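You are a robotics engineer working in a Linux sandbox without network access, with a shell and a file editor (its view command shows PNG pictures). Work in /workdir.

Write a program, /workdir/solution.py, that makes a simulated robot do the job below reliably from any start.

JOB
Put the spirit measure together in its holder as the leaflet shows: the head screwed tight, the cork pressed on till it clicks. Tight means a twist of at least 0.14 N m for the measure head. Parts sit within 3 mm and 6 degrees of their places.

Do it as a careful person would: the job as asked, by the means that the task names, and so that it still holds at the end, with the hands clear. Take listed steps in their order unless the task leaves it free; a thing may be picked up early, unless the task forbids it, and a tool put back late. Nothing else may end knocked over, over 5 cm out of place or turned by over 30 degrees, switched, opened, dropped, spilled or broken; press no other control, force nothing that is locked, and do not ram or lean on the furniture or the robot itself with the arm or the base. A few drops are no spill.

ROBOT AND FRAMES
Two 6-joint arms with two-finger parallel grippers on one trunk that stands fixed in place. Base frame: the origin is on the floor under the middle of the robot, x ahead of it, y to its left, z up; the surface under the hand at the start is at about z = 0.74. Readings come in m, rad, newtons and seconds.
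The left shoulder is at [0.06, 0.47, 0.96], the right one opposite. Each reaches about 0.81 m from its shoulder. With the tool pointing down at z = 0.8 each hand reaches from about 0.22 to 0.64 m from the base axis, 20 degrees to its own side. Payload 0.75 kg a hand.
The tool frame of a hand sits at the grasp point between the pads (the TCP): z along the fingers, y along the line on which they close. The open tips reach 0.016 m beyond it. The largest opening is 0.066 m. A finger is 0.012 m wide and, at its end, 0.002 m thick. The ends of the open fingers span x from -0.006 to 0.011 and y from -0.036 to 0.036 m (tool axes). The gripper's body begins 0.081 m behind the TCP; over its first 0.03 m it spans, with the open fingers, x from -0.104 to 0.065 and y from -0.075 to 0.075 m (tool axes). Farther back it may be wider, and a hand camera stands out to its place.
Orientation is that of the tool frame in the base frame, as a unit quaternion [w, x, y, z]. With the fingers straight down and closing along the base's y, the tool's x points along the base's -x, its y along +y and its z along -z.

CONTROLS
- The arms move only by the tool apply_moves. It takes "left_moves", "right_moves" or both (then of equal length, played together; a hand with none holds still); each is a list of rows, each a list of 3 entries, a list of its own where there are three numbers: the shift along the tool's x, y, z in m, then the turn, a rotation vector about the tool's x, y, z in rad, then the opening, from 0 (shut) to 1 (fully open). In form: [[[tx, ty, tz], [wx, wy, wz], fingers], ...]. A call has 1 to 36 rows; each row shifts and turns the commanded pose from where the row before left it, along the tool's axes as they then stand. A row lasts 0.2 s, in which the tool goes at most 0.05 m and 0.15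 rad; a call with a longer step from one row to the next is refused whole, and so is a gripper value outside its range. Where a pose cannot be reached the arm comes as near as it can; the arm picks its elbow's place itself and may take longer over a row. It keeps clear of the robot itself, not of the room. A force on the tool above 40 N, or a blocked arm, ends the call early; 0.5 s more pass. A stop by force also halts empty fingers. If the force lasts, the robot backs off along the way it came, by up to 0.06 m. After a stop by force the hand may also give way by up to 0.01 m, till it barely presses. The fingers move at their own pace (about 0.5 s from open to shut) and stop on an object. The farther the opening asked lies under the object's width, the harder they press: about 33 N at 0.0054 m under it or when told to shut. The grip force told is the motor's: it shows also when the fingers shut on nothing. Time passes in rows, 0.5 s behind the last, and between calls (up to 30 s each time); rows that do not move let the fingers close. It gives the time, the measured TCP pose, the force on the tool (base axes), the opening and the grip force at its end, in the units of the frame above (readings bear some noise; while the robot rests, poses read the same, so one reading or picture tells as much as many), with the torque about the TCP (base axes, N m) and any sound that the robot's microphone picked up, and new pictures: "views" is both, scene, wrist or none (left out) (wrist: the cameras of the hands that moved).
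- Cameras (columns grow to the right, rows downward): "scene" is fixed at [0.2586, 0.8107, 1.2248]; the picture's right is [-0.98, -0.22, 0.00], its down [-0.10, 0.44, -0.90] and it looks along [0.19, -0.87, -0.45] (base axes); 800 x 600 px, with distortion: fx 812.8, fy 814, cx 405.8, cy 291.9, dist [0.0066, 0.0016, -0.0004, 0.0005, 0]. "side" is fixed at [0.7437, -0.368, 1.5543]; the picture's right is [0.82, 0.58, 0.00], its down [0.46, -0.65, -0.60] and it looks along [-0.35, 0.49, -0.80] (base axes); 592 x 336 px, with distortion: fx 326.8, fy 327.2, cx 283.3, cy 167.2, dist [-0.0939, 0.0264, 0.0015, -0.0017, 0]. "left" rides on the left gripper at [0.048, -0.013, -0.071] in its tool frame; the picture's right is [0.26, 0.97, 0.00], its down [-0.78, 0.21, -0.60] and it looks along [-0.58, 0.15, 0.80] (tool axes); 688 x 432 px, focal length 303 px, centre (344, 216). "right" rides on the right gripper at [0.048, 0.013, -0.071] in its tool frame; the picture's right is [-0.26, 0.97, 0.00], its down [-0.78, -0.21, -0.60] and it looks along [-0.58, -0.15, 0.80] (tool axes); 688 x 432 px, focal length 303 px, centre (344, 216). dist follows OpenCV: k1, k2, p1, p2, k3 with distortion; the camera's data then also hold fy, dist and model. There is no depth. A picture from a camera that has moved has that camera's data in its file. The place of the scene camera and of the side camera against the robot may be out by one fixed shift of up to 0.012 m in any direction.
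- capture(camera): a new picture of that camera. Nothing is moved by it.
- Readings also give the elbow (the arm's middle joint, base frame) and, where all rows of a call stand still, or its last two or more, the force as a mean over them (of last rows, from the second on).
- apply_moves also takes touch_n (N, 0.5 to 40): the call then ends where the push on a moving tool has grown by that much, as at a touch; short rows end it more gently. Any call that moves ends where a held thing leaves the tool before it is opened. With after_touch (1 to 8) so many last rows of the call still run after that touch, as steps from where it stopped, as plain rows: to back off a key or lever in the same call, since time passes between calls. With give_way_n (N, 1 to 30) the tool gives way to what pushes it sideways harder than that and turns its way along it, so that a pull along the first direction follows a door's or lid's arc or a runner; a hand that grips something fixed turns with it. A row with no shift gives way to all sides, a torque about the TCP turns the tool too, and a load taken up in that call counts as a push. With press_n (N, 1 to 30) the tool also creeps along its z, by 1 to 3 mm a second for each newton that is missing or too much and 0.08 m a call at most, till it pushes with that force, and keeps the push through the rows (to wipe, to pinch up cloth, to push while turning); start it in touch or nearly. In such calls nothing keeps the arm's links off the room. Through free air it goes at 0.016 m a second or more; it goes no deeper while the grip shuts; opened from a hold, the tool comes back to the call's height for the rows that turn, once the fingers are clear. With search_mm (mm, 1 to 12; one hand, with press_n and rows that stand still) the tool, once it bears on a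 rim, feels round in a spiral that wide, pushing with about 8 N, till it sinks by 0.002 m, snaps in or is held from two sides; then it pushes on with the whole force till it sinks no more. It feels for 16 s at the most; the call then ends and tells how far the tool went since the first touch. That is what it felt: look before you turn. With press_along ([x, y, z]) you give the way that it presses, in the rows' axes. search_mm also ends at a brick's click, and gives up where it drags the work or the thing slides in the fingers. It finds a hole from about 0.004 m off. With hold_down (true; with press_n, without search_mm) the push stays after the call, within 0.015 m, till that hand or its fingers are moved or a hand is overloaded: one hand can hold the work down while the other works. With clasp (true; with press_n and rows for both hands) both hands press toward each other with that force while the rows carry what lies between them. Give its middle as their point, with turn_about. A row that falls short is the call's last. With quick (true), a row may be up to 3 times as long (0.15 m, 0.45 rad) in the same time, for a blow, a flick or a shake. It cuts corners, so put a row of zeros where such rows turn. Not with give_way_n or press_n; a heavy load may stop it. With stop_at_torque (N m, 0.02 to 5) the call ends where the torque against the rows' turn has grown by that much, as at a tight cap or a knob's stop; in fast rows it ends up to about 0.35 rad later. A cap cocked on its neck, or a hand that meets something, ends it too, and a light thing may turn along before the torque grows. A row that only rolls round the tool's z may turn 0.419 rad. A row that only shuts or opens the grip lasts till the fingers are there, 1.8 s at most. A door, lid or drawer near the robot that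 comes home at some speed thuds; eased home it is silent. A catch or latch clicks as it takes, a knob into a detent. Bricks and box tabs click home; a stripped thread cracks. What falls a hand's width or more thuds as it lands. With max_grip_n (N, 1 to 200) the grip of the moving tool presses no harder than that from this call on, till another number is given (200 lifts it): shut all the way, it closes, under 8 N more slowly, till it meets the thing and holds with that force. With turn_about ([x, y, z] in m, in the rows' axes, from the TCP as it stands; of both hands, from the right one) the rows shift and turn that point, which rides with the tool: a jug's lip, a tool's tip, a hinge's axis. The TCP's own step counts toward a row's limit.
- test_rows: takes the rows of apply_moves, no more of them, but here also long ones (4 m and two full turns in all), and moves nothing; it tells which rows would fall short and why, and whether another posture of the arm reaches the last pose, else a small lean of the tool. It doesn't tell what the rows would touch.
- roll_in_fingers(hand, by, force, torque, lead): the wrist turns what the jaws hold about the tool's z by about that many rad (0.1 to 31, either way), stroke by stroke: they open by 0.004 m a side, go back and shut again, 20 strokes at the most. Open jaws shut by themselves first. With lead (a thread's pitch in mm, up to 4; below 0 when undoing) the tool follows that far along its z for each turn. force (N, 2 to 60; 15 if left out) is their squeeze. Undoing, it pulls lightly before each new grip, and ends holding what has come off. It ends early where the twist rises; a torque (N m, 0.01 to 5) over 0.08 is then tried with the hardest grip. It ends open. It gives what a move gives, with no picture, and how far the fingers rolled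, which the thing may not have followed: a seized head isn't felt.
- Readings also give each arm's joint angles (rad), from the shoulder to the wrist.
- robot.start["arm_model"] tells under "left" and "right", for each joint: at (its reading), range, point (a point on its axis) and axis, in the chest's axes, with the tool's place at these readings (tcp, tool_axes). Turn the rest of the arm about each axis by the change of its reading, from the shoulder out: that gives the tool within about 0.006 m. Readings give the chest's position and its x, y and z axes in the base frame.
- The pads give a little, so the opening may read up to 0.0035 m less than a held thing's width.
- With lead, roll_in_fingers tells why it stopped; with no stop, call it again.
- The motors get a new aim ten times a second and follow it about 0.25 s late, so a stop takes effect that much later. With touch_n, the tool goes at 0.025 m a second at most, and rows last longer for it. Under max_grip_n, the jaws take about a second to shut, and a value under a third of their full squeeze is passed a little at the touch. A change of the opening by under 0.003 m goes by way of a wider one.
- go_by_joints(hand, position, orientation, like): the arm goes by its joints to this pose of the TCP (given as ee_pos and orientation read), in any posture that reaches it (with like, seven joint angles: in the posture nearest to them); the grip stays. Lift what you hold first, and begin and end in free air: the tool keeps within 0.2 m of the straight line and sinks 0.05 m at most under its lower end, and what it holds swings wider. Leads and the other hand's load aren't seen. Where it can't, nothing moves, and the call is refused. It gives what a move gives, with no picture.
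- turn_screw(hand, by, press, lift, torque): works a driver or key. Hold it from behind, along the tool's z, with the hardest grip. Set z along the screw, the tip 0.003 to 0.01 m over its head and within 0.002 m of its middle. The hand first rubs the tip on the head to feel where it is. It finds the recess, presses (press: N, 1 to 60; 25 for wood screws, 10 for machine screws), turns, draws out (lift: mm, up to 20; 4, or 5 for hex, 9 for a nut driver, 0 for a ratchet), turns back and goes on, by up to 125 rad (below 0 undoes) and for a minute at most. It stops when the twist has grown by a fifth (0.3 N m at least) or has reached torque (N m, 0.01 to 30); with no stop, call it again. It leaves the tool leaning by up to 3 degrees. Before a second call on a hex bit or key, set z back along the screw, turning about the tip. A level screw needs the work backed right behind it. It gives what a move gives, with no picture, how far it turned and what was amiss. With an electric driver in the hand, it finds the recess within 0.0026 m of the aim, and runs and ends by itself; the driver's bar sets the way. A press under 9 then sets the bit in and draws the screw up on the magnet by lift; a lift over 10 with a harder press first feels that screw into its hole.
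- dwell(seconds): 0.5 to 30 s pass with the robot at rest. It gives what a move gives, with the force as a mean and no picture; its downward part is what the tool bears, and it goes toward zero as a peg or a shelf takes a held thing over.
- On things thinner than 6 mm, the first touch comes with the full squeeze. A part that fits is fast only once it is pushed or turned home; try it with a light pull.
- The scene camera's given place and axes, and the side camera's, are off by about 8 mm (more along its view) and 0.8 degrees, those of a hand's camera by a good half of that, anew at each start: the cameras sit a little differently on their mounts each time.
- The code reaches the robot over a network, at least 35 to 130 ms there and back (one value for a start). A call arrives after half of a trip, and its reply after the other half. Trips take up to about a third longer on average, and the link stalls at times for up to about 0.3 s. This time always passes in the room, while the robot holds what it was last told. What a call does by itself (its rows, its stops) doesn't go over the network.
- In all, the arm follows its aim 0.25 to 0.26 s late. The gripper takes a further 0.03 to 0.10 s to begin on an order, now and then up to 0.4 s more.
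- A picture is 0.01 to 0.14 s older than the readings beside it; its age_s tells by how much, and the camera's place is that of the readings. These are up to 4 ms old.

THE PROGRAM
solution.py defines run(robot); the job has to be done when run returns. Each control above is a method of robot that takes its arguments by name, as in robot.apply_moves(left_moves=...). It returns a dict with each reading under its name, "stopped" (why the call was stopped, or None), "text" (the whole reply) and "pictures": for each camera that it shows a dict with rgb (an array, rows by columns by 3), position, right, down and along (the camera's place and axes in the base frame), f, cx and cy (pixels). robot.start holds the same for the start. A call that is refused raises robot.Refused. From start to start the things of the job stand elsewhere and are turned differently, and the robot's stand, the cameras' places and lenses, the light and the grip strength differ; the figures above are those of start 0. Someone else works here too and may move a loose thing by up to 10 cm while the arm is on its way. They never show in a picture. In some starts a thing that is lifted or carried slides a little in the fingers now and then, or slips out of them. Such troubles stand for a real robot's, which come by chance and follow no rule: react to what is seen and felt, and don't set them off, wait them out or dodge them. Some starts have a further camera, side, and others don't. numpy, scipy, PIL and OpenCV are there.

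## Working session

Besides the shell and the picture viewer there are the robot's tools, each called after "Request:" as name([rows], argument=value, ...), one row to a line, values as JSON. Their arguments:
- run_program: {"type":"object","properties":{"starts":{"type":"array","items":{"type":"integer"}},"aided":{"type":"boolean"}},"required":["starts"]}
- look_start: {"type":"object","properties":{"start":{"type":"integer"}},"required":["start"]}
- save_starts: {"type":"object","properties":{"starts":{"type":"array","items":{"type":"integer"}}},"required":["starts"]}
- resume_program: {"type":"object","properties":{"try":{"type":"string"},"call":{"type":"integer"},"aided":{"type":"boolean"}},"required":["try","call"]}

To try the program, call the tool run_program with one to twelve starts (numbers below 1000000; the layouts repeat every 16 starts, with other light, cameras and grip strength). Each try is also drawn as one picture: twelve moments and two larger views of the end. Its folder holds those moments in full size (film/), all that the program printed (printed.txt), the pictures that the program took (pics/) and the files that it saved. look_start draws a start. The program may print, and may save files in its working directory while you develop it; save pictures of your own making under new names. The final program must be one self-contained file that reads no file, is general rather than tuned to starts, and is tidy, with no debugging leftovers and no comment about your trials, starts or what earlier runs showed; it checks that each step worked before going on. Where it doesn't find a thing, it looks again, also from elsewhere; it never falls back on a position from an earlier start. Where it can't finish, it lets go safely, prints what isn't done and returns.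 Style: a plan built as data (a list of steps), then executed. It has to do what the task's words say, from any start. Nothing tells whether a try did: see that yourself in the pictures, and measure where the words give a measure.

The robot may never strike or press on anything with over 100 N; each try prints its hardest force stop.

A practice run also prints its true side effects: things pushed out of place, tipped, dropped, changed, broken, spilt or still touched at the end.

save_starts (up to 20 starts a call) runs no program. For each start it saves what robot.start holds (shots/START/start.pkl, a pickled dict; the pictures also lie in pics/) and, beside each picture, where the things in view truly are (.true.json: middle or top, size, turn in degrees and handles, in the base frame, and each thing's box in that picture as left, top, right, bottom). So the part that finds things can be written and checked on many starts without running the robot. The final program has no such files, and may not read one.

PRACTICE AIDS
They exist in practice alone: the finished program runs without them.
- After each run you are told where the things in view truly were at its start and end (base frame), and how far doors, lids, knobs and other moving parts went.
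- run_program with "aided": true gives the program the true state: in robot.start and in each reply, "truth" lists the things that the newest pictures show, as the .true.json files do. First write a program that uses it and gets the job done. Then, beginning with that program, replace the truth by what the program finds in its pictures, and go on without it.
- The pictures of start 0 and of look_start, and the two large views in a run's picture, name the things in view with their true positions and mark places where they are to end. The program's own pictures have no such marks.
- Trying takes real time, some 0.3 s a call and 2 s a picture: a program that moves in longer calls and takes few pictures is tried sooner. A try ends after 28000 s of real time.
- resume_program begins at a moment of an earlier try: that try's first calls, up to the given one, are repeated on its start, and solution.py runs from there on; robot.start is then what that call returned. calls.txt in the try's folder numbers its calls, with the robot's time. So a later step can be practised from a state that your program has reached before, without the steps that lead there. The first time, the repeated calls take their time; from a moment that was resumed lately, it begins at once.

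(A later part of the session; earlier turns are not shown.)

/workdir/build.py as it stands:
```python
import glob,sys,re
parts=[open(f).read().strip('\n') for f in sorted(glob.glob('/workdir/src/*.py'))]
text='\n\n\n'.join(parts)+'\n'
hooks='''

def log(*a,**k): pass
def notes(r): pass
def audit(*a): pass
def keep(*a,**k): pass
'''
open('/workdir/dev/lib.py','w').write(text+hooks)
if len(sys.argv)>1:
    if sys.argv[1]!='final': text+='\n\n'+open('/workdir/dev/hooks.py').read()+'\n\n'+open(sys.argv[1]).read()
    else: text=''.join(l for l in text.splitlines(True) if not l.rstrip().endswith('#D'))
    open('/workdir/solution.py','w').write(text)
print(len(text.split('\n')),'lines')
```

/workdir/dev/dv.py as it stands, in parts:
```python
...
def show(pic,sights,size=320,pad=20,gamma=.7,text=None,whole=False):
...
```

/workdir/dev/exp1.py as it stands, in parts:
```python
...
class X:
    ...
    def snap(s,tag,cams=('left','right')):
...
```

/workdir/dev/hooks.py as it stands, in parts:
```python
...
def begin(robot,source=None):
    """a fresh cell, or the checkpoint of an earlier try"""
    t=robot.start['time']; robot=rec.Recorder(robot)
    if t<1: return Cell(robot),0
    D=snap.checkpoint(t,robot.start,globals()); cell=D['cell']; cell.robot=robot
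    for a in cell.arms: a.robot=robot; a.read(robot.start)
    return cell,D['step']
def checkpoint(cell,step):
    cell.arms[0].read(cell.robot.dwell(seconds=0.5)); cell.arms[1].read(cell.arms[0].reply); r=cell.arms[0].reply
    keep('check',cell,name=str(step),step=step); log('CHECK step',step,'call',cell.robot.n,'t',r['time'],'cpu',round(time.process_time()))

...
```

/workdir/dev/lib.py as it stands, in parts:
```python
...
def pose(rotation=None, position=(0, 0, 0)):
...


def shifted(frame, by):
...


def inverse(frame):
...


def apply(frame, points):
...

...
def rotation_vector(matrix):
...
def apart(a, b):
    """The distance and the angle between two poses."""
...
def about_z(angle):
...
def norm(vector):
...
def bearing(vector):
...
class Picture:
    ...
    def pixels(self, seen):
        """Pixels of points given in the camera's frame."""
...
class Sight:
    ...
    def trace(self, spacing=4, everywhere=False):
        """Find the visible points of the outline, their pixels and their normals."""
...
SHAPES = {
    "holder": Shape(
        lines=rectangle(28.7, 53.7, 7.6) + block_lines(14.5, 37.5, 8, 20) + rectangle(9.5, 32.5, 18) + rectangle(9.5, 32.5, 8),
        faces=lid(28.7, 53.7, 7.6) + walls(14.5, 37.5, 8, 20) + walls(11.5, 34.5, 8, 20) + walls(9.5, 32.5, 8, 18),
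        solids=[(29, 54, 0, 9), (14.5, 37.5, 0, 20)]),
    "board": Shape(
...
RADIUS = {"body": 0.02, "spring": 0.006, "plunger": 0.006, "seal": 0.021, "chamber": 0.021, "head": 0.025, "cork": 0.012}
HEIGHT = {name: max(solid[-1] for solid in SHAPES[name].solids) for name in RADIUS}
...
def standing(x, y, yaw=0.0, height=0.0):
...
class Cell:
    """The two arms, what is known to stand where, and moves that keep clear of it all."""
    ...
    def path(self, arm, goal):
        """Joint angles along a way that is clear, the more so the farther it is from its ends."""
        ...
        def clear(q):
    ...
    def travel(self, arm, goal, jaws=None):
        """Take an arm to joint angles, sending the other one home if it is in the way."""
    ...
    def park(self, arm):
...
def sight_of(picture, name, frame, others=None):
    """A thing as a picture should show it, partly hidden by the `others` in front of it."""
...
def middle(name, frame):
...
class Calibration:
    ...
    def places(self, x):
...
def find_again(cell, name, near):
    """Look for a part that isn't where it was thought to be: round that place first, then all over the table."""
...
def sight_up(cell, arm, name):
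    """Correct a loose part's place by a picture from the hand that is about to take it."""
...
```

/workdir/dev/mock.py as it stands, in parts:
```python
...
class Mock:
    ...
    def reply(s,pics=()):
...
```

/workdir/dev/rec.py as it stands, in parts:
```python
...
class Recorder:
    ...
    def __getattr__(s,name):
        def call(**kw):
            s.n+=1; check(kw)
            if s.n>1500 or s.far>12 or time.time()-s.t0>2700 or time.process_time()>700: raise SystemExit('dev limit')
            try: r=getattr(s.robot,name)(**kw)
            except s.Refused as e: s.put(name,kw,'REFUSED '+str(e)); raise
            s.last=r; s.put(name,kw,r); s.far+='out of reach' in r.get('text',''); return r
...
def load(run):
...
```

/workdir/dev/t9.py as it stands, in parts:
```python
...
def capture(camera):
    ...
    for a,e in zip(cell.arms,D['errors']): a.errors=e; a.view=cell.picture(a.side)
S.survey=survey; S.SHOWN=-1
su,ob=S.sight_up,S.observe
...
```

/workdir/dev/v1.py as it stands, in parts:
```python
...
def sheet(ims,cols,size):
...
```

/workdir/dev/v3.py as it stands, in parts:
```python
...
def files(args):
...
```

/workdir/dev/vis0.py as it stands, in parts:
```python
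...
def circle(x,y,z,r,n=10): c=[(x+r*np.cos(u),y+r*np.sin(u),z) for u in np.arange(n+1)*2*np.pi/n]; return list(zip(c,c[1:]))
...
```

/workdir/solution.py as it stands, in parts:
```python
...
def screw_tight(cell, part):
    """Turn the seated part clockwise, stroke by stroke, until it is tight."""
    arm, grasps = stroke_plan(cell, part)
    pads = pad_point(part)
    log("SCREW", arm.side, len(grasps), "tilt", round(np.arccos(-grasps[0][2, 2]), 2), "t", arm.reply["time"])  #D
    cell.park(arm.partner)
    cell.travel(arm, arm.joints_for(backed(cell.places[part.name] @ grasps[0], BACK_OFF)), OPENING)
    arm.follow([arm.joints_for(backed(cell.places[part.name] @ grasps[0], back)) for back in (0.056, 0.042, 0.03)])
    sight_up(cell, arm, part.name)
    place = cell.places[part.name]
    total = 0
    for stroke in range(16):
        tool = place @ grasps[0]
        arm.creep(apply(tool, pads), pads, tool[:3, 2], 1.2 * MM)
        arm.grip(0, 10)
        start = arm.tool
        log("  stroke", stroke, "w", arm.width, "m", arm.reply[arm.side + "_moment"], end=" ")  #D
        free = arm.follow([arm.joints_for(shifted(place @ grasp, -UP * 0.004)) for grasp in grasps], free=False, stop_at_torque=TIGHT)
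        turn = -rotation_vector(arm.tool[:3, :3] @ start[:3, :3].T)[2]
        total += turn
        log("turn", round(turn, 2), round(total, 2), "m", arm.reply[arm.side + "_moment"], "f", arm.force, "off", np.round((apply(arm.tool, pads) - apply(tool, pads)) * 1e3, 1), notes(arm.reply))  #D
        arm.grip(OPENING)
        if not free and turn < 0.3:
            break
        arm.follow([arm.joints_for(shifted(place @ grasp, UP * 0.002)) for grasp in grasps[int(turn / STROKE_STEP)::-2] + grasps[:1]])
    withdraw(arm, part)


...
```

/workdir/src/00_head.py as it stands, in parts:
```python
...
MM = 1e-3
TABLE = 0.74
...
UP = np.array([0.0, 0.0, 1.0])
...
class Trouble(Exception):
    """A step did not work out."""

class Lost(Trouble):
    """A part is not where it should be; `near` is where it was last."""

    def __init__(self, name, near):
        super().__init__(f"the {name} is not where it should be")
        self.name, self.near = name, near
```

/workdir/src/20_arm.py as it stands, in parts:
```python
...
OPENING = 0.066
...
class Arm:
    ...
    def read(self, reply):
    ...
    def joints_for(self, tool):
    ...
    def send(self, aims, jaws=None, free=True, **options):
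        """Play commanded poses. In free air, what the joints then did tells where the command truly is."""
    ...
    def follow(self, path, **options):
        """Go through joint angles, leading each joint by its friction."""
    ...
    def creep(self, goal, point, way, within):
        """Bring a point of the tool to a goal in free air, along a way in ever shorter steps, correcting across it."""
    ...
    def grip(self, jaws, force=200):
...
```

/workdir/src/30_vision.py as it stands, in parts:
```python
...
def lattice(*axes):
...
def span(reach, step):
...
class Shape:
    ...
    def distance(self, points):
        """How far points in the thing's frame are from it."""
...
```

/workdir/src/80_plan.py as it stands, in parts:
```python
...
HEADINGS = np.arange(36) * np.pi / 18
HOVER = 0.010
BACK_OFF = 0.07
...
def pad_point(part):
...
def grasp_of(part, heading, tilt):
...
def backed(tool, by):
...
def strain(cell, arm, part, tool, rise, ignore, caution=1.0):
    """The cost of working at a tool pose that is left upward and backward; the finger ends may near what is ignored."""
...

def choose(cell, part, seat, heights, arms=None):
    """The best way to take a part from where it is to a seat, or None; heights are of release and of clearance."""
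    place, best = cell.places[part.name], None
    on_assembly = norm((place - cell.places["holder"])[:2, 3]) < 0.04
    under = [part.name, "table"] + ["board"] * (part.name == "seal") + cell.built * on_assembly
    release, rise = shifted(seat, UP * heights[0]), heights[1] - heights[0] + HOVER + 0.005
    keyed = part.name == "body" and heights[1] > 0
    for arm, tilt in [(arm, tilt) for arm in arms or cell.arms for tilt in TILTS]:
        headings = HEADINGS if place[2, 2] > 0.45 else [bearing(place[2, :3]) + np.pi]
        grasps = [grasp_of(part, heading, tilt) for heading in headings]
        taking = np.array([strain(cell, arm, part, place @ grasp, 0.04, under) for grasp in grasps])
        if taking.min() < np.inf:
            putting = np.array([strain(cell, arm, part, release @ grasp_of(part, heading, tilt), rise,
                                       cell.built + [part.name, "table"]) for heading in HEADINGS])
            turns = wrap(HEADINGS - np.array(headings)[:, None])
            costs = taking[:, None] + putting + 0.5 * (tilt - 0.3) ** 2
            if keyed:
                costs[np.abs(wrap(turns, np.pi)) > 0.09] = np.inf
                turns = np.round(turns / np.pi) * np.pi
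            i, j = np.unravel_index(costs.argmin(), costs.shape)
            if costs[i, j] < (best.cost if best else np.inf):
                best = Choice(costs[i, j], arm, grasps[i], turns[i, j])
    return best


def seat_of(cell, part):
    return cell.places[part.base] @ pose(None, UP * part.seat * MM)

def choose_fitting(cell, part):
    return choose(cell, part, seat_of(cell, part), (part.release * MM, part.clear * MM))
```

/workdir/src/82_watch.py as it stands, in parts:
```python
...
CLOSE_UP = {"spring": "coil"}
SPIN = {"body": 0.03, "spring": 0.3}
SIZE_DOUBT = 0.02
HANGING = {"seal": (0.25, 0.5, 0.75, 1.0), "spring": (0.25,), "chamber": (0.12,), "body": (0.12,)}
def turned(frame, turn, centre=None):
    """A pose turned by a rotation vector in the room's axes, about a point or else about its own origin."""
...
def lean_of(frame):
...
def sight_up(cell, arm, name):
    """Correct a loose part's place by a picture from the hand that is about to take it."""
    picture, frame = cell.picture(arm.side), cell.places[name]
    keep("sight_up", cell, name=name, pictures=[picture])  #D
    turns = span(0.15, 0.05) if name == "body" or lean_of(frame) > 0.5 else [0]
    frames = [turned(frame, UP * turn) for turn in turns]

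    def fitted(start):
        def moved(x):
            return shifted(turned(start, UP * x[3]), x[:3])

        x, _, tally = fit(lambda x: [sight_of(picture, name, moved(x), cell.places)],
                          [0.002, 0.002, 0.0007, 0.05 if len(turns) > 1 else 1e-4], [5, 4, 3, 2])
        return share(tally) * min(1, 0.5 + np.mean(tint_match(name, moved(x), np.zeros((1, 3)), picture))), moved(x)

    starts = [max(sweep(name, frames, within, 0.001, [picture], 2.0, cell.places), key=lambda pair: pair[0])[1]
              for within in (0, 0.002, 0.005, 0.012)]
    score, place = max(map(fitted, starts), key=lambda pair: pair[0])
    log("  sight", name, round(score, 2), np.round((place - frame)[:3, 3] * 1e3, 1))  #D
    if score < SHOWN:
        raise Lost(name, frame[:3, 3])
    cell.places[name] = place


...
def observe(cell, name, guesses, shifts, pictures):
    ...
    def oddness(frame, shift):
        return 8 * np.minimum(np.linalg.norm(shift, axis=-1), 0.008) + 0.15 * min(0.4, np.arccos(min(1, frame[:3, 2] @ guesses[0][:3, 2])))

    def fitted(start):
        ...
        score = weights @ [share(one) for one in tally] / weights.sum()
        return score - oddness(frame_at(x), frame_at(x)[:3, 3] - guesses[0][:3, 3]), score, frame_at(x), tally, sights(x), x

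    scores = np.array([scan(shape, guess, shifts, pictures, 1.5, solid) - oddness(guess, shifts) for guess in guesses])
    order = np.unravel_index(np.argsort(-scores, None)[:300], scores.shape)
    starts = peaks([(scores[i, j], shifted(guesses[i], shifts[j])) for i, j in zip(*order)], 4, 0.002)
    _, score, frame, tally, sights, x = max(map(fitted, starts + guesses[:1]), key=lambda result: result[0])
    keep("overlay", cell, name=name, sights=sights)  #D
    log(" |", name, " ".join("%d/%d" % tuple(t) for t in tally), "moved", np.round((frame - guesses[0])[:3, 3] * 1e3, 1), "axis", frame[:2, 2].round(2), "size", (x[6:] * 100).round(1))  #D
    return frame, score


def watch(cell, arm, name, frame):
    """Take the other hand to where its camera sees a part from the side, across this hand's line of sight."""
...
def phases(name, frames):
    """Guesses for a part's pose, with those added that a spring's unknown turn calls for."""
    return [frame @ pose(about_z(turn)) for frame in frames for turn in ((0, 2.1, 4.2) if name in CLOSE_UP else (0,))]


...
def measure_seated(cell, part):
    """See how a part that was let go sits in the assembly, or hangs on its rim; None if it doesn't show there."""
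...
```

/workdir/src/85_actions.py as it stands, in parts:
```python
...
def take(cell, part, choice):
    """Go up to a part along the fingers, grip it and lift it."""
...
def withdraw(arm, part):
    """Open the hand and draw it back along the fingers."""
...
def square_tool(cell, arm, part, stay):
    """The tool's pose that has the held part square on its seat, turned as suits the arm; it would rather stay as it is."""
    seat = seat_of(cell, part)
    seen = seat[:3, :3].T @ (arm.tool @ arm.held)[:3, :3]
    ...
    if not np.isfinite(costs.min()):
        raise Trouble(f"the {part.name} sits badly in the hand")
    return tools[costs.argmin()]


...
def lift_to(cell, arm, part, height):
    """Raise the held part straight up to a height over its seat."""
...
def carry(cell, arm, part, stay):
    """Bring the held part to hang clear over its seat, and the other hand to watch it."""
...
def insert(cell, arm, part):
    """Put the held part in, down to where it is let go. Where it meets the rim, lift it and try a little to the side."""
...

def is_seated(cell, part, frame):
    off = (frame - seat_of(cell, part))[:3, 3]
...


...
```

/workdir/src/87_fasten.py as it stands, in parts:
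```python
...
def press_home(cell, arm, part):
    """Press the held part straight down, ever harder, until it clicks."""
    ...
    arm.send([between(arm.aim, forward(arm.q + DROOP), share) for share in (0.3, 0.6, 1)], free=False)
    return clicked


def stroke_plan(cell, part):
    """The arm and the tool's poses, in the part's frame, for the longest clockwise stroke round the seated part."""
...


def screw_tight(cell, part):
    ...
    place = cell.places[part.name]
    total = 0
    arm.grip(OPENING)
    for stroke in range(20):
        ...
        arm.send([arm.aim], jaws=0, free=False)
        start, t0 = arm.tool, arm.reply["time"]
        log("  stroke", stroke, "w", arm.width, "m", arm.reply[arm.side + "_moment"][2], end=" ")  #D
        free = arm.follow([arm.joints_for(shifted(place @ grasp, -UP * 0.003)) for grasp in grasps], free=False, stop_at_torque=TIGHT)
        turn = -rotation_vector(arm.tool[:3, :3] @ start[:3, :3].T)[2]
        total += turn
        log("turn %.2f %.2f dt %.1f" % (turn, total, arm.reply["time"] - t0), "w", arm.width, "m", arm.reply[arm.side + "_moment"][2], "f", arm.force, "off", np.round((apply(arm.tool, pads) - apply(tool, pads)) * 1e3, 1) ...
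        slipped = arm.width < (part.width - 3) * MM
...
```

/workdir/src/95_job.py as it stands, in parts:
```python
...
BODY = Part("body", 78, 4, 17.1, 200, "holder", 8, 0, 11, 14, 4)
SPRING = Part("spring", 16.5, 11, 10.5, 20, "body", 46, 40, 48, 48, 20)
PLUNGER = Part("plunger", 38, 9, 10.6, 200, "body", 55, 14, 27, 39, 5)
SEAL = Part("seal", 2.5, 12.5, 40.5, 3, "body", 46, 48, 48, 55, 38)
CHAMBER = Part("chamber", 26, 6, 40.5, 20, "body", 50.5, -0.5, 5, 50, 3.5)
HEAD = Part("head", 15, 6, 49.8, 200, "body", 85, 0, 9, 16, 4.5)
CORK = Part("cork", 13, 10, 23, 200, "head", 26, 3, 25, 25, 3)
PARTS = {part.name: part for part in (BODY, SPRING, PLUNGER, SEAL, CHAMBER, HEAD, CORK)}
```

```bash
cd /workdir; cut -c1-220 runs/021_start26/log.txt | head -60; cd dev; python - <<'E'
from v1 import *
import json,glob
for f in sorted(glob.glob('../runs/021_start26/keep/00[23]*')):
    D=snap.load(f); c=D['cell']; print(f, np.degrees(bearing(c.places['body'][:3,0])), c.places['body'][:3,3], np.degrees(bearing(c.places['holder'][:3,0])))
E
ls ../shots; cat ../shots/10/pics/*scene.true.json | head -50
```

```text
search leaflet 0.6872450701593905
search board 0.5915137597456743
search seal 0.40626621760703435
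search cork 0.7101376994277538
search head 0.5652150432309114
search plunger 0.5210800493397
search chamber 0.6251067364208921
search body 0.5023836161646897
search spring 0.44949369418500656
CHECK step 1 call 52 t 102.4 cpu 36
FIT body right 0.31 tilt 0.85 t 102.4
  sight body 0.41 [-2.6 -1.5  0.1]
  sight body 0.44 [0.2 0.1 0.3]
  grip body True 0.0173 21.7
  watch 25 [0.01 0.2  0.05] own [-0.08 -0.03  0.07]
  observe body tally [[48, 248], [0, 0], [110, 233], [117, 211]] from guess [ 2.3  0.3 -2.5] axis [0.011 0.   ] sway [0. 0. 0.] sd [0.25 0.84 0.25]
  observe body tally [[33, 237], [0, 0], [89, 235], [139, 226]] from guess [ 0.1 -1.7 -0.2] axis [-0.    -0.001] sway [0. 0. 0.] sd [0.27 0.84 0.24]
  line_up 2 [0.004 0.003 0.003] tilt 0.85
  observe body tally [[30, 241], [0, 0], [89, 208], [144, 226]] from guess [ 0.4 -1.9 -0. ] axis [-0.007  0.   ] sway [0. 0. 0.] sd [0.26 0.84 0.25]
  work_in 26 0.1,-0.8,17,0 -0.7,-0.3,16,2 -0.2,1.0,17,6 0.2,1.0,14,6 -0.5,-0.7,9,5 0.4,0.2,9,7 1.0,0.6,9,10 1.0,0.7,9,10 -0.4,-0.4,9,11 -0.7,-0.6,9,11
  observe body tally [[54, 250], [0, 0], [99, 214], [122, 222]] from guess [1.5 1.3 0.1] axis [-0.057 -0.042] sway [0. 0. 0.] sd [0.24 0.82 0.26]
  in [0.8 0.8 9.3] axis [-0.06 -0.04] t 152.8
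  observe body tally [[26, 240], [0, 0], [86, 236], [151, 240]] from guess [ 1.3 -1.2  0.5] axis [-0.036 -0.029] sway [0. 0. 0.] sd [0.26 0.83 0.24]
  observe body tally [[26, 240], [0, 0], [85, 229], [144, 233]] from guess [-1.1 -3.6 -0.1] axis [ 0.001 -0.007] sway [0. 0. 0.] sd [0.31 0.84 0.25]
  line_up 2 [0.    0.001 0.   ] tilt 0.84
  observe body tally [[29, 223], [0, 0], [75, 205], [148, 240]] from guess [-3.9 -6.1  1.3] axis [0.053 0.047] sway [0. 0. 0.] sd [0.29 0.84 0.26]
  work_in 26 0.2,0.1,17,0 -1.6,-1.9,11,-3 -0.1,1.4,9,-1 1.7,2.3,9,2 0.0,0.1,9,5 0.2,-0.2,9,7 0.2,0.1,9,10 0.3,0.2,9,10 -0.4,-0.2,9,11 -0.9,-0.6,9,11
  observe body tally [[40, 284], [0, 0], [102, 246], [131, 221]] from guess [2.3 4.7 1.2] axis [-0.081 -0.082] sway [0. 0. 0.] sd [0.23 0.83 0.25]
  in [-0.9 -0.6  9.3] axis [-0.05 -0.05] t 185.1
  observe body tally [[34, 241], [0, 0], [101, 231], [149, 234]] from guess [ 1.9 -1.6  0. ] axis [-0.035 -0.022] sway [0. 0. 0.] sd [0.25 0.83 0.23]
  observe body tally [[37, 241], [0, 0], [83, 205], [161, 236]] from guess [-2.  -4.2  0.8] axis [0.023 0.019] sway [0. 0. 0.] sd [0.29 0.83 0.24]
  line_up 2 [ 0.007 -0.002  0.002] tilt 0.84
  observe body tally [[38, 250], [0, 0], [76, 206], [161, 239]] from guess [-1.1 -3.2  0.8] axis [0.014 0.01 ] sway [0. 0. 0.] sd [0.3  0.84 0.24]
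  work_in 41 -0.2,0.5,17,0 -0.2,-0.1,12,-0 1.7,1.7,10,4 0.9,0.1,9,7 0.4,0.1,9,9 0.1,-0.1,9,9 -0.4,-0.3,9,9 -0.4,0.9,9,10 -0.4,0.9,9,11 -0.4,0.9,9,11
  observe body tally [[36, 265], [0, 0], [83, 219], [116, 222]] from guess [-0.3  2.2  1.2] axis [-0.05  -0.058] sway [0. 0. 0.] sd [0.23 0.83 0.26]
  in [-0.4  0.9  9. ] axis [-0.05 -0.04] t 228.9
  observe body tally [[35, 241], [0, 0], [94, 234], [140, 228]] from guess [ 2.9 -1.3 -0. ] axis [-0.04  -0.028] sway [0. 0. 0.] sd [0.26 0.84 0.23]
  observe body tally [[40, 247], [0, 0], [74, 207], [170, 254]] from guess [ 0.  -1.1  0.8] axis [-0.01  -0.011] sway [0. 0. 0.] sd [0.26 0.84 0.24]
  line_up 2 [ 0.002  0.003 -0.005] tilt 0.84
  observe body tally [[53, 252], [0, 0], [74, 218], [171, 249]] from guess [-0.2 -0.2  1.3] axis [-0.006  0.011] sway [0. 0. 0.] sd [0.25 0.83 0.25]
  work_in 45 -0.4,0.3,17,0 -0.9,-2.3,12,1 1.3,1.4,10,5 0.2,0.5,9,10 0.1,0.4,9,10 -0.1,0.4,9,10 -0.3,0.3,9,10 -0.7,-0.4,9,11 -0.7,-0.6,9,11
  observe body tally [[73, 264], [0, 1], [86, 217], [119, 227]] from guess [0.2 1.6 2. ] axis [-0.053 -0.042] sway [0. 0. 0.] sd [0.24 0.81 0.25]
  in [-0.7  1.1 11. ] axis [-0.05 -0.05] t 276.6
  observe body tally [[44, 260], [0, 0], [101, 246], [184, 261]] from guess [-0.3 -2.6 -0.5] axis [-0.003  0.01 ] sway [0. 0. 0.] sd [0.24 0.84 0.22]
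  observe body tally [[50, 258], [0, 0], [85, 218], [184, 259]] from guess [-0.2 -2.3 -0.4] axis [-0.007  0.014] sway [0. 0. 0.] sd [0.25 0.84 0.23]
  line_up 2 [-0.002 -0.002 -0.002] tilt 0.84
  observe body tally [[75, 266], [0, 0], [81, 220], [181, 257]] from guess [-0.4 -0.6 -0.2] axis [0.002 0.017] sway [0. 0. 0.] sd [0.25 0.83 0.23]
  work_in 26 0.2,0.9,16,0 0.4,-1.0,13,0 0.4,-0.3,11,1 0.7,0.1,11,4 1.1,0.6,11,7 1.4,1.3,11,9 -0.3,0.6,11,10 -0.4,0.3,11,10 -1.9,-0.3,10,11 -2.1,-0.2,11,11
  observe body tally [[96, 276], [0, 0], [101, 244], [91, 218]] from guess [8.6 2.8 0.2] axis [-0.145 -0.073] sway [0. 0. 0.] sd [0.23 0.84 0.24]
  in [ 6.6  2.6 10.7] axis [-0.14 -0.08] t 308.1
Traceback (most recent call last):
  File "solution.py", line 1689, in run
    try: f(cell,*a); break
         ~^^^^^^^^^
  File "solution.py", line 1564, in fit_part
    insert(cell, arm, part)
    ~~~~~~^^^^^^^^^^^^^^^^^
  File "solution.py", line 1554, in insert
    raise Trouble(f"the {part.name} does not go in")
<run_path>.Trouble: the body does not go in
../runs/021_start26/keep/002_sight_up_body.pkl -11.272896980640867 [ 0.4136 -0.1473  0.74  ] -0.22887219831112784
../runs/021_start26/keep/003_sight_up_body.pkl -18.214177521540865 [ 0.411  -0.1489  0.7401] -0.22887219831112784
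0
1
10
11
12
13
14
15
2
3
4
5
6
7
8
9
{"time_s": 0.0, "things": [{"name": "measure body", "centre": [0.413, -0.148, 0.787], "size": [0.064, 0.049, 0.094], "yaw": 80.0, "tilt": 0, "foot_top_z": [0.74, 0.834], "box": [398, 255, 436, 334]}, {"name": "measure spring", "centre": [0.501, -0.059, 0.751], "size": [0.012, 0.011, 0.022], "yaw": -102.0, "tilt": 0, "foot_top_z": [0.74, 0.762], "box": [327, 327, 336, 346]}, {"name": "brass plunger", "centre": [0.354, -0.153, 0.763], "size": [0.012, 0.012, 0.046], "yaw": -39.0, "tilt": 0, "foot_top_z": [0.74, 0.786], "box": [456, 293, 467, 328]}, {"name": "red seal", "centre": [0.56, -0.249, 0.76], "size": [0.042, 0.042, 0.005], "yaw": -74.0, "tilt": 0, "foot_top_z": [0.758, 0.763], "box": [317, 272, 346, 284]}, {"name": "clear chamber", "centre": [0.387, 0.336, 0.758], "size": [0.042, 0.042, 0.036], "yaw": -172.0, "tilt": 0, "foot_top_z": [0.74, 0.776], "box": [292, 499, 349, 572]}, {"name": "measure head", "centre": [0.409, 0.146, 0.765], "size": [0.051, 0.051, 0.051], "yaw": -131.0, "tilt": 0, "foot_top_z": [0.74, 0.791], "box": [332, 383, 385, 446]}, {"name": "tapered cork", "centre": [0.421, -0.215, 0.752], "size": [0.025, 0.025, 0.024], "yaw": -70.0, "tilt": 0, "foot_top_z": [0.74, 0.764], "box": [421, 303, 430, 310]}, {"name": "draining board", "centre": [0.543, -0.189, 0.751], "size": [0.2, 0.07, 0.023], "yaw": -74.0, "tilt": 0, "foot_top_z": [0.74, 0.763], "box": [301, 275, 356, 333]}]}
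```

```bash
cd /workdir; cat dev/v1.py; cat > dev/v6.py <<'E'
"""rerun sight_up on kept states and draw: v6.py size run:start:nums"""
from v1 import *
import lib,v3
lib.log=lambda *a,**k: print(*a,**k)
size=int(sys.argv[1]); ims=[]
for f in v3.files(sys.argv[2:]):
    D=snap.load(f); c=D['cell']; n=D['name']; p=D['pictures'][0]; before=c.places[n]; c.picture=lambda side:p
    try: sight_up(c,p.arm,n)
    except Lost: pass
    fr=c.places[n]; print(np.degrees(bearing(before[:3,0])),np.degrees(bearing(fr[:3,0])))
    ctr=p.pixels(apply(inverse(p.pose),middle(n,fr))); half=max(.03,HEIGHT[n]*.85,RADIUS[n]*1.6)*p.focal[0]/norm(p.pose[:3,3]-middle(n,fr)); z=size/2/half
    M=np.array([[z,0,size/2-z*ctr[0]],[0,z,size/2-z*ctr[1]]]); im=cv2.warpAffine((255*(p.image/255)**.65).astype(np.uint8),M,(size,size),flags=cv2.INTER_CUBIC)
    for j,g in enumerate((fr,before)):
        for u in sight_of(p,n,g,c.places).trace(3).pixels@M[:,:2].T+M[:,2]: cv2.circle(im,(int(u[0]*16),int(u[1]*16)),9,[(0,255,0),(255,0,255)][j],-1,cv2.LINE_AA,4)
    ims.append(im)
sheet(ims,1500//size,size)
E
python build.py; cd dev; python v6.py 700 21:26:2,3
```

```text
from dv import *
import snap,sys
from PIL import Image
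def sheet(ims,cols,size):
    H=max(i.shape[0] for i in ims)
    rows=[np.hstack([np.pad(i,((0,H-i.shape[0]+2),(0,size+3-i.shape[1]),(0,0))) for i in (ims+[ims[0]*0]*cols)[k:k+cols]]) for k in range(0,len(ims),cols)]
    Image.fromarray(np.vstack(rows)).save('/workdir/pics/a.png')
if __name__=='__main__':
  ims=[]; size=int(sys.argv[1]); pad=int(sys.argv[2])
  for f in sys.argv[3:]:
    D=snap.load(f); c=D['cell']; n=D['name']
    for p in D['pictures']:
        fr=D['guesses'][0] if 'guesses' in D else c.places[n]
        ims.append(show(p,[sight_of(p,n,fr,c.places)],size=size,pad=pad,text=f.split('/')[-3][9:]+' '+f.split('/')[-1][:3]))
  sheet(ims,1500//size//2*2,size)
1770 lines
  sight body 0.59 [-2.5 -1.5  0.2]
-11.272896980640867 -19.57624374833744
  sight body 0.61 [0.3 0.1 0.4]
-18.214177521540865 -28.83138287468383
```

View /workdir/pics/a.png

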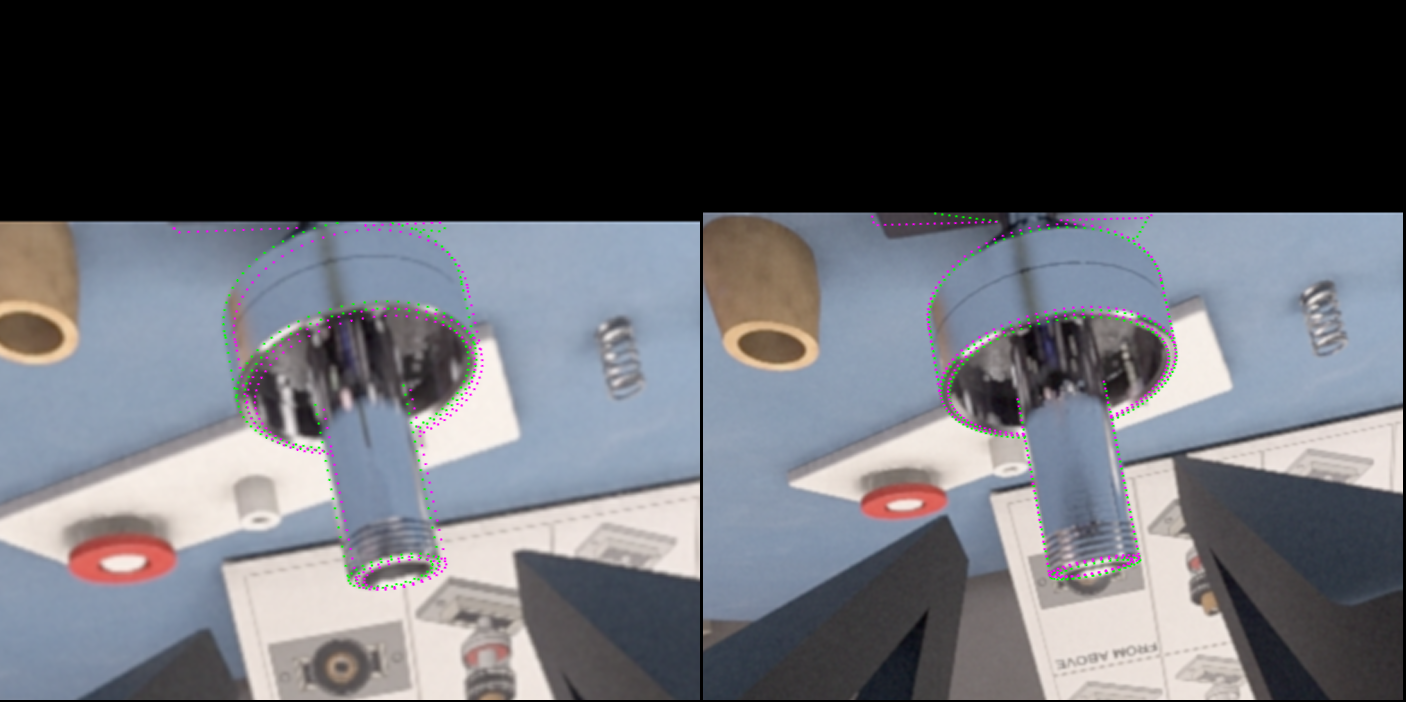

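```bash
cd /workdir; python - <<'E'
import re
def sub(f,a,b):
    s=open(f).read(); assert s.count(a)==1,(f,a,s.count(a)); open(f,'w').write(s.replace(a,b))
W='src/82_watch.py'
sub(W,'''    turns = span(0.15, 0.05) if name == "body" or lean_of(frame) > 0.5 else [0]
''','''    turns = span(0.15, 0.05) if lean_of(frame) > 1.2 else [0]
''')
sub(W,'''SPIN = {"body": 0.03, "spring": 0.3}
''','''SPIN = {"body": 0.05, "spring": 0.3}
PHASES = {"body": (0, -0.15, 0.15, -0.3, 0.3), "spring": (0, 2.1, 4.2)}
''')
sub(W,'''    """Guesses for a part's pose, with those added that a spring's unknown turn calls for."""
    return [frame @ pose(about_z(turn)) for frame in frames for turn in ((0, 2.1, 4.2) if name in CLOSE_UP else (0,))]
''','''    """Guesses for a part's pose, each at the turns about its axis that would show."""
    return [frame @ pose(about_z(turn)) for frame in frames for turn in PHASES.get(name, [0])]
''')
sub(W,'''        return 8 * np.minimum(np.linalg.norm(shift, axis=-1), 0.008) + 0.15 * min(0.4, np.arccos(min(1, frame[:3, 2] @ guesses[0][:3, 2])))
''','''        angle = apart(frame, guesses[0])[1] if name == "body" else np.arccos(min(1, frame[:3, 2] @ guesses[0][:3, 2]))
        return 8 * np.minimum(np.linalg.norm(shift, axis=-1), 0.008) + 0.15 * min(0.4, angle)
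''')
sub(W,'''    log(" |", name, " ".join''','''    log(" |", name, round(score, 2), " ".join''')
A='src/85_actions.py'
s=open(A).read(); i=s.index('def is_seated')
s=s[:i]+'''def put_down(cell, arm):
    """Stand the held part on a free place of the table, or lay it there if the hand cannot hold it upright."""
    part, here = PARTS[arm.load], arm.tool[:3, 3]
    spots = [standing(*spot) for spot in lattice(np.arange(0.32, 0.58, 0.04), span(0.32, 0.04))]
    spots.sort(key=lambda spot: 0.1 * norm(spot[:3, 3] - here) - min(0.08, cell.distance(spot[None, :3, 3] + UP * 0.02, ["table"])))
    for held in (arm.held, inverse(grasp_of(part, 0, 0.3))):
        tools = [spot @ pose(about_z(turn)) @ inverse(held) for spot in spots[:12] for turn in HEADINGS[::2]]
        costs = [strain(cell, arm, part, tool, 0.03, ["table"], 0.6) for tool in tools]
        if min(costs) < np.inf:
            break
    tool = tools[np.argmin(costs)]
    lowest = min(apply(tool @ arm.held, cloud)[:, 2].min() for cloud in SHAPES[part.name].clouds)
    tool = shifted(tool, UP * max(0, TABLE - lowest))
    cell.travel(arm, arm.joints_for(shifted(tool, UP * 0.035)))
    arm.follow([arm.joints_for(shifted(tool, UP * height)) for height in (0.025, 0.015)])
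    arm.creep(apply(tool, arm.held[:3, 3]) - UP * 1.5 * MM, arm.held[:3, 3], -UP, 0.002)
    place = arm.tool @ arm.held
    log("PUT DOWN", part.name, place[:3, 3], place[:2, 2])  #D
    cell.places[part.name] = standing(*place[:2, 3], bearing(place[:3, 0]))
    withdraw(arm, part)


def persist(cell, attempt, failure):
    """Repeat an attempt until it succeeds, looking for any part that gets lost on the way."""
    for _ in range(5):
        try:
            if attempt():
                return
        except Lost as lost:
            log("LOST", lost.name)  #D
            find_again(cell, lost.name, lost.near)
    raise Trouble(failure)


def clear_holder(cell):
    """Set aside whatever stands where the body is to go."""
    def attempt():
        for part in PARTS.values():
            if part.name != "body" and over_holder(cell, cell.places[part.name]):
                choice = choose(cell, part, cell.places[part.name], (0.02, 0))
                take(cell, part, choice)
                put_down(cell, choice.arm)
        return True

    persist(cell, attempt, "the holder cannot be cleared")


def is_seated(cell, part, frame):
    off = (frame - seat_of(cell, part))[:3, 3]
    return norm(off[:2]) < 0.004 and off[2] < part.proud * MM and lean_of(frame) < 0.2


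def bring(cell, part):
    """Take a part from where it is and put it in, down to where it is let go. Gives the arm, or None after a bad grip."""
    choice = choose(cell, part, seat_of(cell, part), (part.release * MM, part.clear * MM))
    arm = choice.arm
    log("FIT", part.name, arm.side, round(choice.cost, 2), "tilt", round(np.arccos(-choice.grasp[2, 2]), 2), "t", arm.reply["time"])  #D
    take(cell, part, choice)
    if over_holder(cell, arm.tool @ arm.held):
        lift_to(cell, arm, part, part.clear * MM + HOVER)
    try:
        carry(cell, arm, part, 0.0)
        insert(cell, arm, part)
        return arm
    except BadGrip as trouble:
        log("BAD GRIP", trouble)  #D
        lift_to(cell, arm, part, part.clear * MM + HOVER)
        put_down(cell, arm)
        return None


def let_go(cell, arm, part):
    """Let go of a part at the assembly, and see where it comes to rest: None if it doesn't show."""
    cell.places[part.name] = arm.tool @ arm.held
    withdraw(arm, part)
    frame = measure_seated(cell, part)
    if frame is None and part.name != "spring":
        watch(cell, arm, part.name, shifted(seat_of(cell, part), UP * 0.01))
        frame = measure_seated(cell, part)
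    log("SEATED", None if frame is None else (np.round((frame - seat_of(cell, part))[:3, 3] * 1e3, 1), round(lean_of(frame), 2)))  #D
    return frame


def fit_part(cell, part):
    """Put a part in its place, over again until it is seen to sit there; the spring sinks out of sight."""
    def attempt():
        arm = bring(cell, part)
        if arm is None:
            return False
        frame = let_go(cell, arm, part)
        if frame is not None and not is_seated(cell, part, frame):
            cell.places[part.name] = frame
            return False
        cell.places[part.name] = frame if part.name in ("body", "head") and frame is not None else seat_of(cell, part)
        cell.built.append(part.name)
        return True

    persist(cell, attempt, f"the {part.name} does not stay in its place")
'''
s=s.replace('raise Trouble(f"the {part.name} sits badly in the hand")','raise BadGrip(f"the {part.name} sits badly in the hand")').replace('raise Trouble(f"the {part.name} does not go in")','raise BadGrip(f"the {part.name} does not go in")')
open(A,'w').write(s)
sub('src/00_head.py','''class Lost(''','''class BadGrip(Trouble):
    """A part cannot be put in as the hand holds it."""


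class Lost(''')
P='src/80_plan.py'
sub(P,'''    on_assembly = norm((place - cell.places["holder"])[:2, 3]) < 0.04
    under = [part.name, "table"] + ["board"] * (part.name == "seal") + cell.built * on_assembly
''','''    under = [part.name, "table"] + ["board"] * (part.name == "seal") + cell.built * over_holder(cell, place)
''')
sub(P,'''def choose(cell, part, seat, heights, arms=None):
    """The best way to take a part from where it is to a seat, or None; heights are of release and of clearance."""
''','''def over_holder(cell, frame):
    return norm((frame - cell.places["holder"])[:2, 3]) < 0.045


def choose(cell, part, seat, heights):
    """The best way to take a part from where it is to a seat; heights are of release and of clearance."""
''')
sub(P,'for arm in arms or cell.arms for','for arm in cell.arms for')
sub(P,'''turns[i, j])
    return best
''','''turns[i, j])
    if best is None:
        raise Trouble(f"the {part.name} cannot be reached")
    return best
''')
s=open(P).read(); s=s[:s.index('\n\ndef choose_fitting')]; open(P,'w').write(s)
F='src/87_fasten.py'
sub(F,'''def stroke_plan(''','''def press_on(cell, part):
    """Put a part on and press it, over again until it has clicked."""
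    def attempt():
        arm = bring(cell, part)
        if arm is None:
            return False
        clicked = press_home(cell, arm, part)
        frame = let_go(cell, arm, part)
        cell.places[part.name] = seat_of(cell, part) if frame is None else frame
        return clicked
        return True  #D

    persist(cell, attempt, f"the {part.name} does not click")
    cell.built.append(part.name)


def stroke_plan('''.replace('''        return clicked
        return True  #D
''','''        log("CLICKED", clicked); clicked = True  #D
        return clicked
'''))
sub(F,'    total = 0\n','    total = 0  #D\n')
sub(F,'        total += turn\n','        total += turn  #D\n')
sub(F,'        start, t0 = arm.tool, arm.reply["time"]\n','        start = arm.tool\n        t0 = arm.reply["time"]  #D\n')
open('src/95_job.py','a').write('''
PLAN = [
    ("find the holder and the parts", survey),
    ("clear the holder", clear_holder),
    ("stand the body in the holder", fit_part, BODY),
    ("drop the spring in", fit_part, SPRING),
    ("put the plunger in", fit_part, PLUNGER),
    ("lay the seal in", fit_part, SEAL),
    ("put the chamber on", fit_part, CHAMBER),
    ("put the head on", fit_part, HEAD),
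    ("screw the head tight", screw_tight, HEAD),
    ("press the cork on", press_on, CORK),
]


def leave(cell):
    """Put down what a hand still holds, and take both hands clear."""
    for arm in cell.arms:
        try:
            if arm.load:
                if over_holder(cell, arm.tool @ arm.held):
                    lift_to(cell, arm, PARTS[arm.load], PARTS[arm.load].clear * MM + HOVER)
                put_down(cell, arm)
            elif arm.jaws == 0:
                withdraw(arm, HEAD)
            cell.park(arm)
        except Exception as trouble:
            log(traceback.format_exc())  #D
            print(f"The {arm.side} hand stays where it is: {trouble}.")


def run(robot):
    cell = Cell(robot)
    cell = begin(robot)  #D
    for number, (_, action, *arguments) in enumerate(PLAN):
        if checkpoint(cell, number): continue  #D
        try:
            action(cell, *arguments)
        except Exception as trouble:
            log(traceback.format_exc())  #D
            print(f"Stopped: {trouble}. Not done: {'; '.join(step[0] for step in PLAN[number:])}.")
            break
    else:
        print("The measure is put together.")
        checkpoint(cell, len(PLAN)); probe(cell)  #D
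    leave(cell)
    print("t", cell.arms[0].reply["time"], "cpu", round(time.process_time()))  #D
''')
H='dev/hooks.py'
sub(H,"    if t<1: return Cell(robot),0\n","    variant()\n    if t<1: return Cell(robot)\n")
sub(H,"    return cell,D['step']\n","    _FIRST[0]=D['step']; return cell\n_FIRST=[0]\n")
sub(H,"def checkpoint(cell,step):\n","def checkpoint(cell,step):\n    if step<=_FIRST[0]: return step<_FIRST[0]\n")
sub('dev/rec.py','s.t0>2700','s.t0>3600')
E
cat > dev/tail2.py <<'E'
import dataclasses
def claim():
    os.makedirs('/tmp/claims',exist_ok=True); run=os.path.basename(os.getcwd())[:3]
    for k in range(99):
        try: os.close(os.open(f'/tmp/claims/{run}_{k}',os.O_CREAT|os.O_EXCL)); return k
        except FileExistsError: pass
    return 0
def variant():
    k=claim(); log('VARIANT',k)
    if k%2:
        PARTS['seal']=dataclasses.replace(SEAL,release=30); PLAN[5]=PLAN[5][:2]+(PARTS['seal'],)
def probe(cell):
    """tighten further in small steps, to see the twist that was reached and the margin"""
    part=HEAD; arm,grasps=stroke_plan(cell,part); pads=pad_point(part); place=cell.places['head']; g=grasps[len(grasps)//4]
    cell.park(arm.partner); cell.travel(arm,arm.joints_for(backed(place@g,BACK_OFF)),OPENING)
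    arm.follow([arm.joints_for(backed(place@g,b)) for b in (.056,.042,.03)]); tool=place@g
    arm.creep(apply(tool,pads),pads,tool[:3,2],1.2*MM); arm.send([arm.aim],jaws=0,free=False); start=arm.tool; c=apply(arm.tool,pads)
    for k in range(36):
        arm.send([turned(arm.aim,-UP*(.01 if k<20 else .025),apply(arm.aim,pads)+arm.shoulder*0)],free=False)
        log('  probe',k,'turn %.3f'%-rotation_vector(arm.tool[:3,:3]@start[:3,:3].T)[2],'m',arm.reply[arm.side+'_moment'],'f',arm.force,'w',arm.width,'off',np.round((apply(arm.tool,pads)-c)*1e3,1),'lead',(arm.lead*1e3).round(),notes(arm.reply))
        if k%5==0: audit(cell,'head',place,cell.robot.capture(camera=arm.side))
        if arm.width<.047 or arm.reply['stopped']: break
    withdraw(arm,part)
E
python build.py dev/tail2.py; cd dev; sed -i 's/^S.survey=survey;/S.PLAN[0]=(S.PLAN[0][0],survey);/' t9.py; ls /tmp/surv*; (timeout 500 python t9.py 0 > /tmp/o0 2>&1; cp /tmp/m/log.txt /tmp/log0.txt; cat /tmp/o0; grep -vE "cpu|anchors" /tmp/log0.txt | cut -c1-170 | head -120)
```

```text
1960 lines
/tmp/surv0.pkl
/tmp/surv1.pkl
/tmp/surv10.pkl
/tmp/surv11.pkl
/tmp/surv12.pkl
/tmp/surv13.pkl
/tmp/surv14.pkl
/tmp/surv15.pkl
/tmp/surv2.pkl
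/tmp/surv3.pkl
/tmp/surv4.pkl
/tmp/surv5.pkl
/tmp/surv6.pkl
/tmp/surv7.pkl
/tmp/surv8.pkl
/tmp/surv9.pkl
Stopped: 'NoneType' object has no attribute 'robot'. Not done: stand the body in the holder; drop the spring in; put the plunger in; lay the seal in; put the chamber on; put the head on; screw the head tight; press the cork on.
t 38.0 cpu 4
50 127
VARIANT 0
FIT body left 0.11 tilt 0.23 t 0
  sight body 0.1 [11.1 -0.1  0.1]
  sight body 0.1 [ 3.9 -7.1 -0. ]
  grip body True 0.0171 0.0
  watch 25 [-0.02 -0.2   0.02] own [-0.07  0.01  0.13]
Traceback (most recent call last):
  File "/workdir/solution.py", line 1891, in run
    action(cell, *arguments)
    ~~~~~~^^^^^^^^^^^^^^^^^^
  File "/workdir/solution.py", line 1745, in fit_part
    persist(cell, attempt, f"the {part.name} does not stay in its place")
    ~~~~~~~^^^^^^^^^^^^^^^^^^^^^^^^^^^^^^^^^^^^^^^^^^^^^^^^^^^^^^^^^^^^^^
  File "/workdir/solution.py", line 1674, in persist
    if attempt():
       ~~~~~~~^^
  File "/workdir/solution.py", line 1734, in attempt
    arm = bring(cell, part)
  File "/workdir/solution.py", line 1709, in bring
    carry(cell, arm, part, 0.0)
    ~~~~~^^^^^^^^^^^^^^^^^^^^^^
  File "/workdir/solution.py", line 1578, in carry
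    measure_load(cell, arm)
    ~~~~~~~~~~~~^^^^^^^^^^^
  File "/workdir/solution.py", line 1486, in measure_load
    frame, score = observe(cell, name, phases(name, guesses), shifts, pictures)
                   ~~~~~~~^^^^^^^^^^^^^^^^^^^^^^^^^^^^^^^^^^^^^^^^^^^^^^^^^^^^^
  File "/workdir/dev/t9.py", line 28, in observe
  File "/workdir/solution.py", line 1415, in observe
    pictures = steadied(pictures, built, {**solid, name: guesses[0]})
  File "/workdir/solution.py", line 1405, in steadied
  File "/workdir/solution.py", line 1915, in keep
    snap.dump(dict(kw,cell=cell,n=getattr(cell.robot,'n',0),time=cell.arms[0].reply['time']),f"keep/{_K[0]:03d}_{tag}_{kw.get('name','')}.pkl")
                                          ^^^^^^^^^^
AttributeError: 'NoneType' object has no attribute 'robot'

PUT DOWN body [0.5201 0.2403 0.7399] [-0.002  -0.0033]
```

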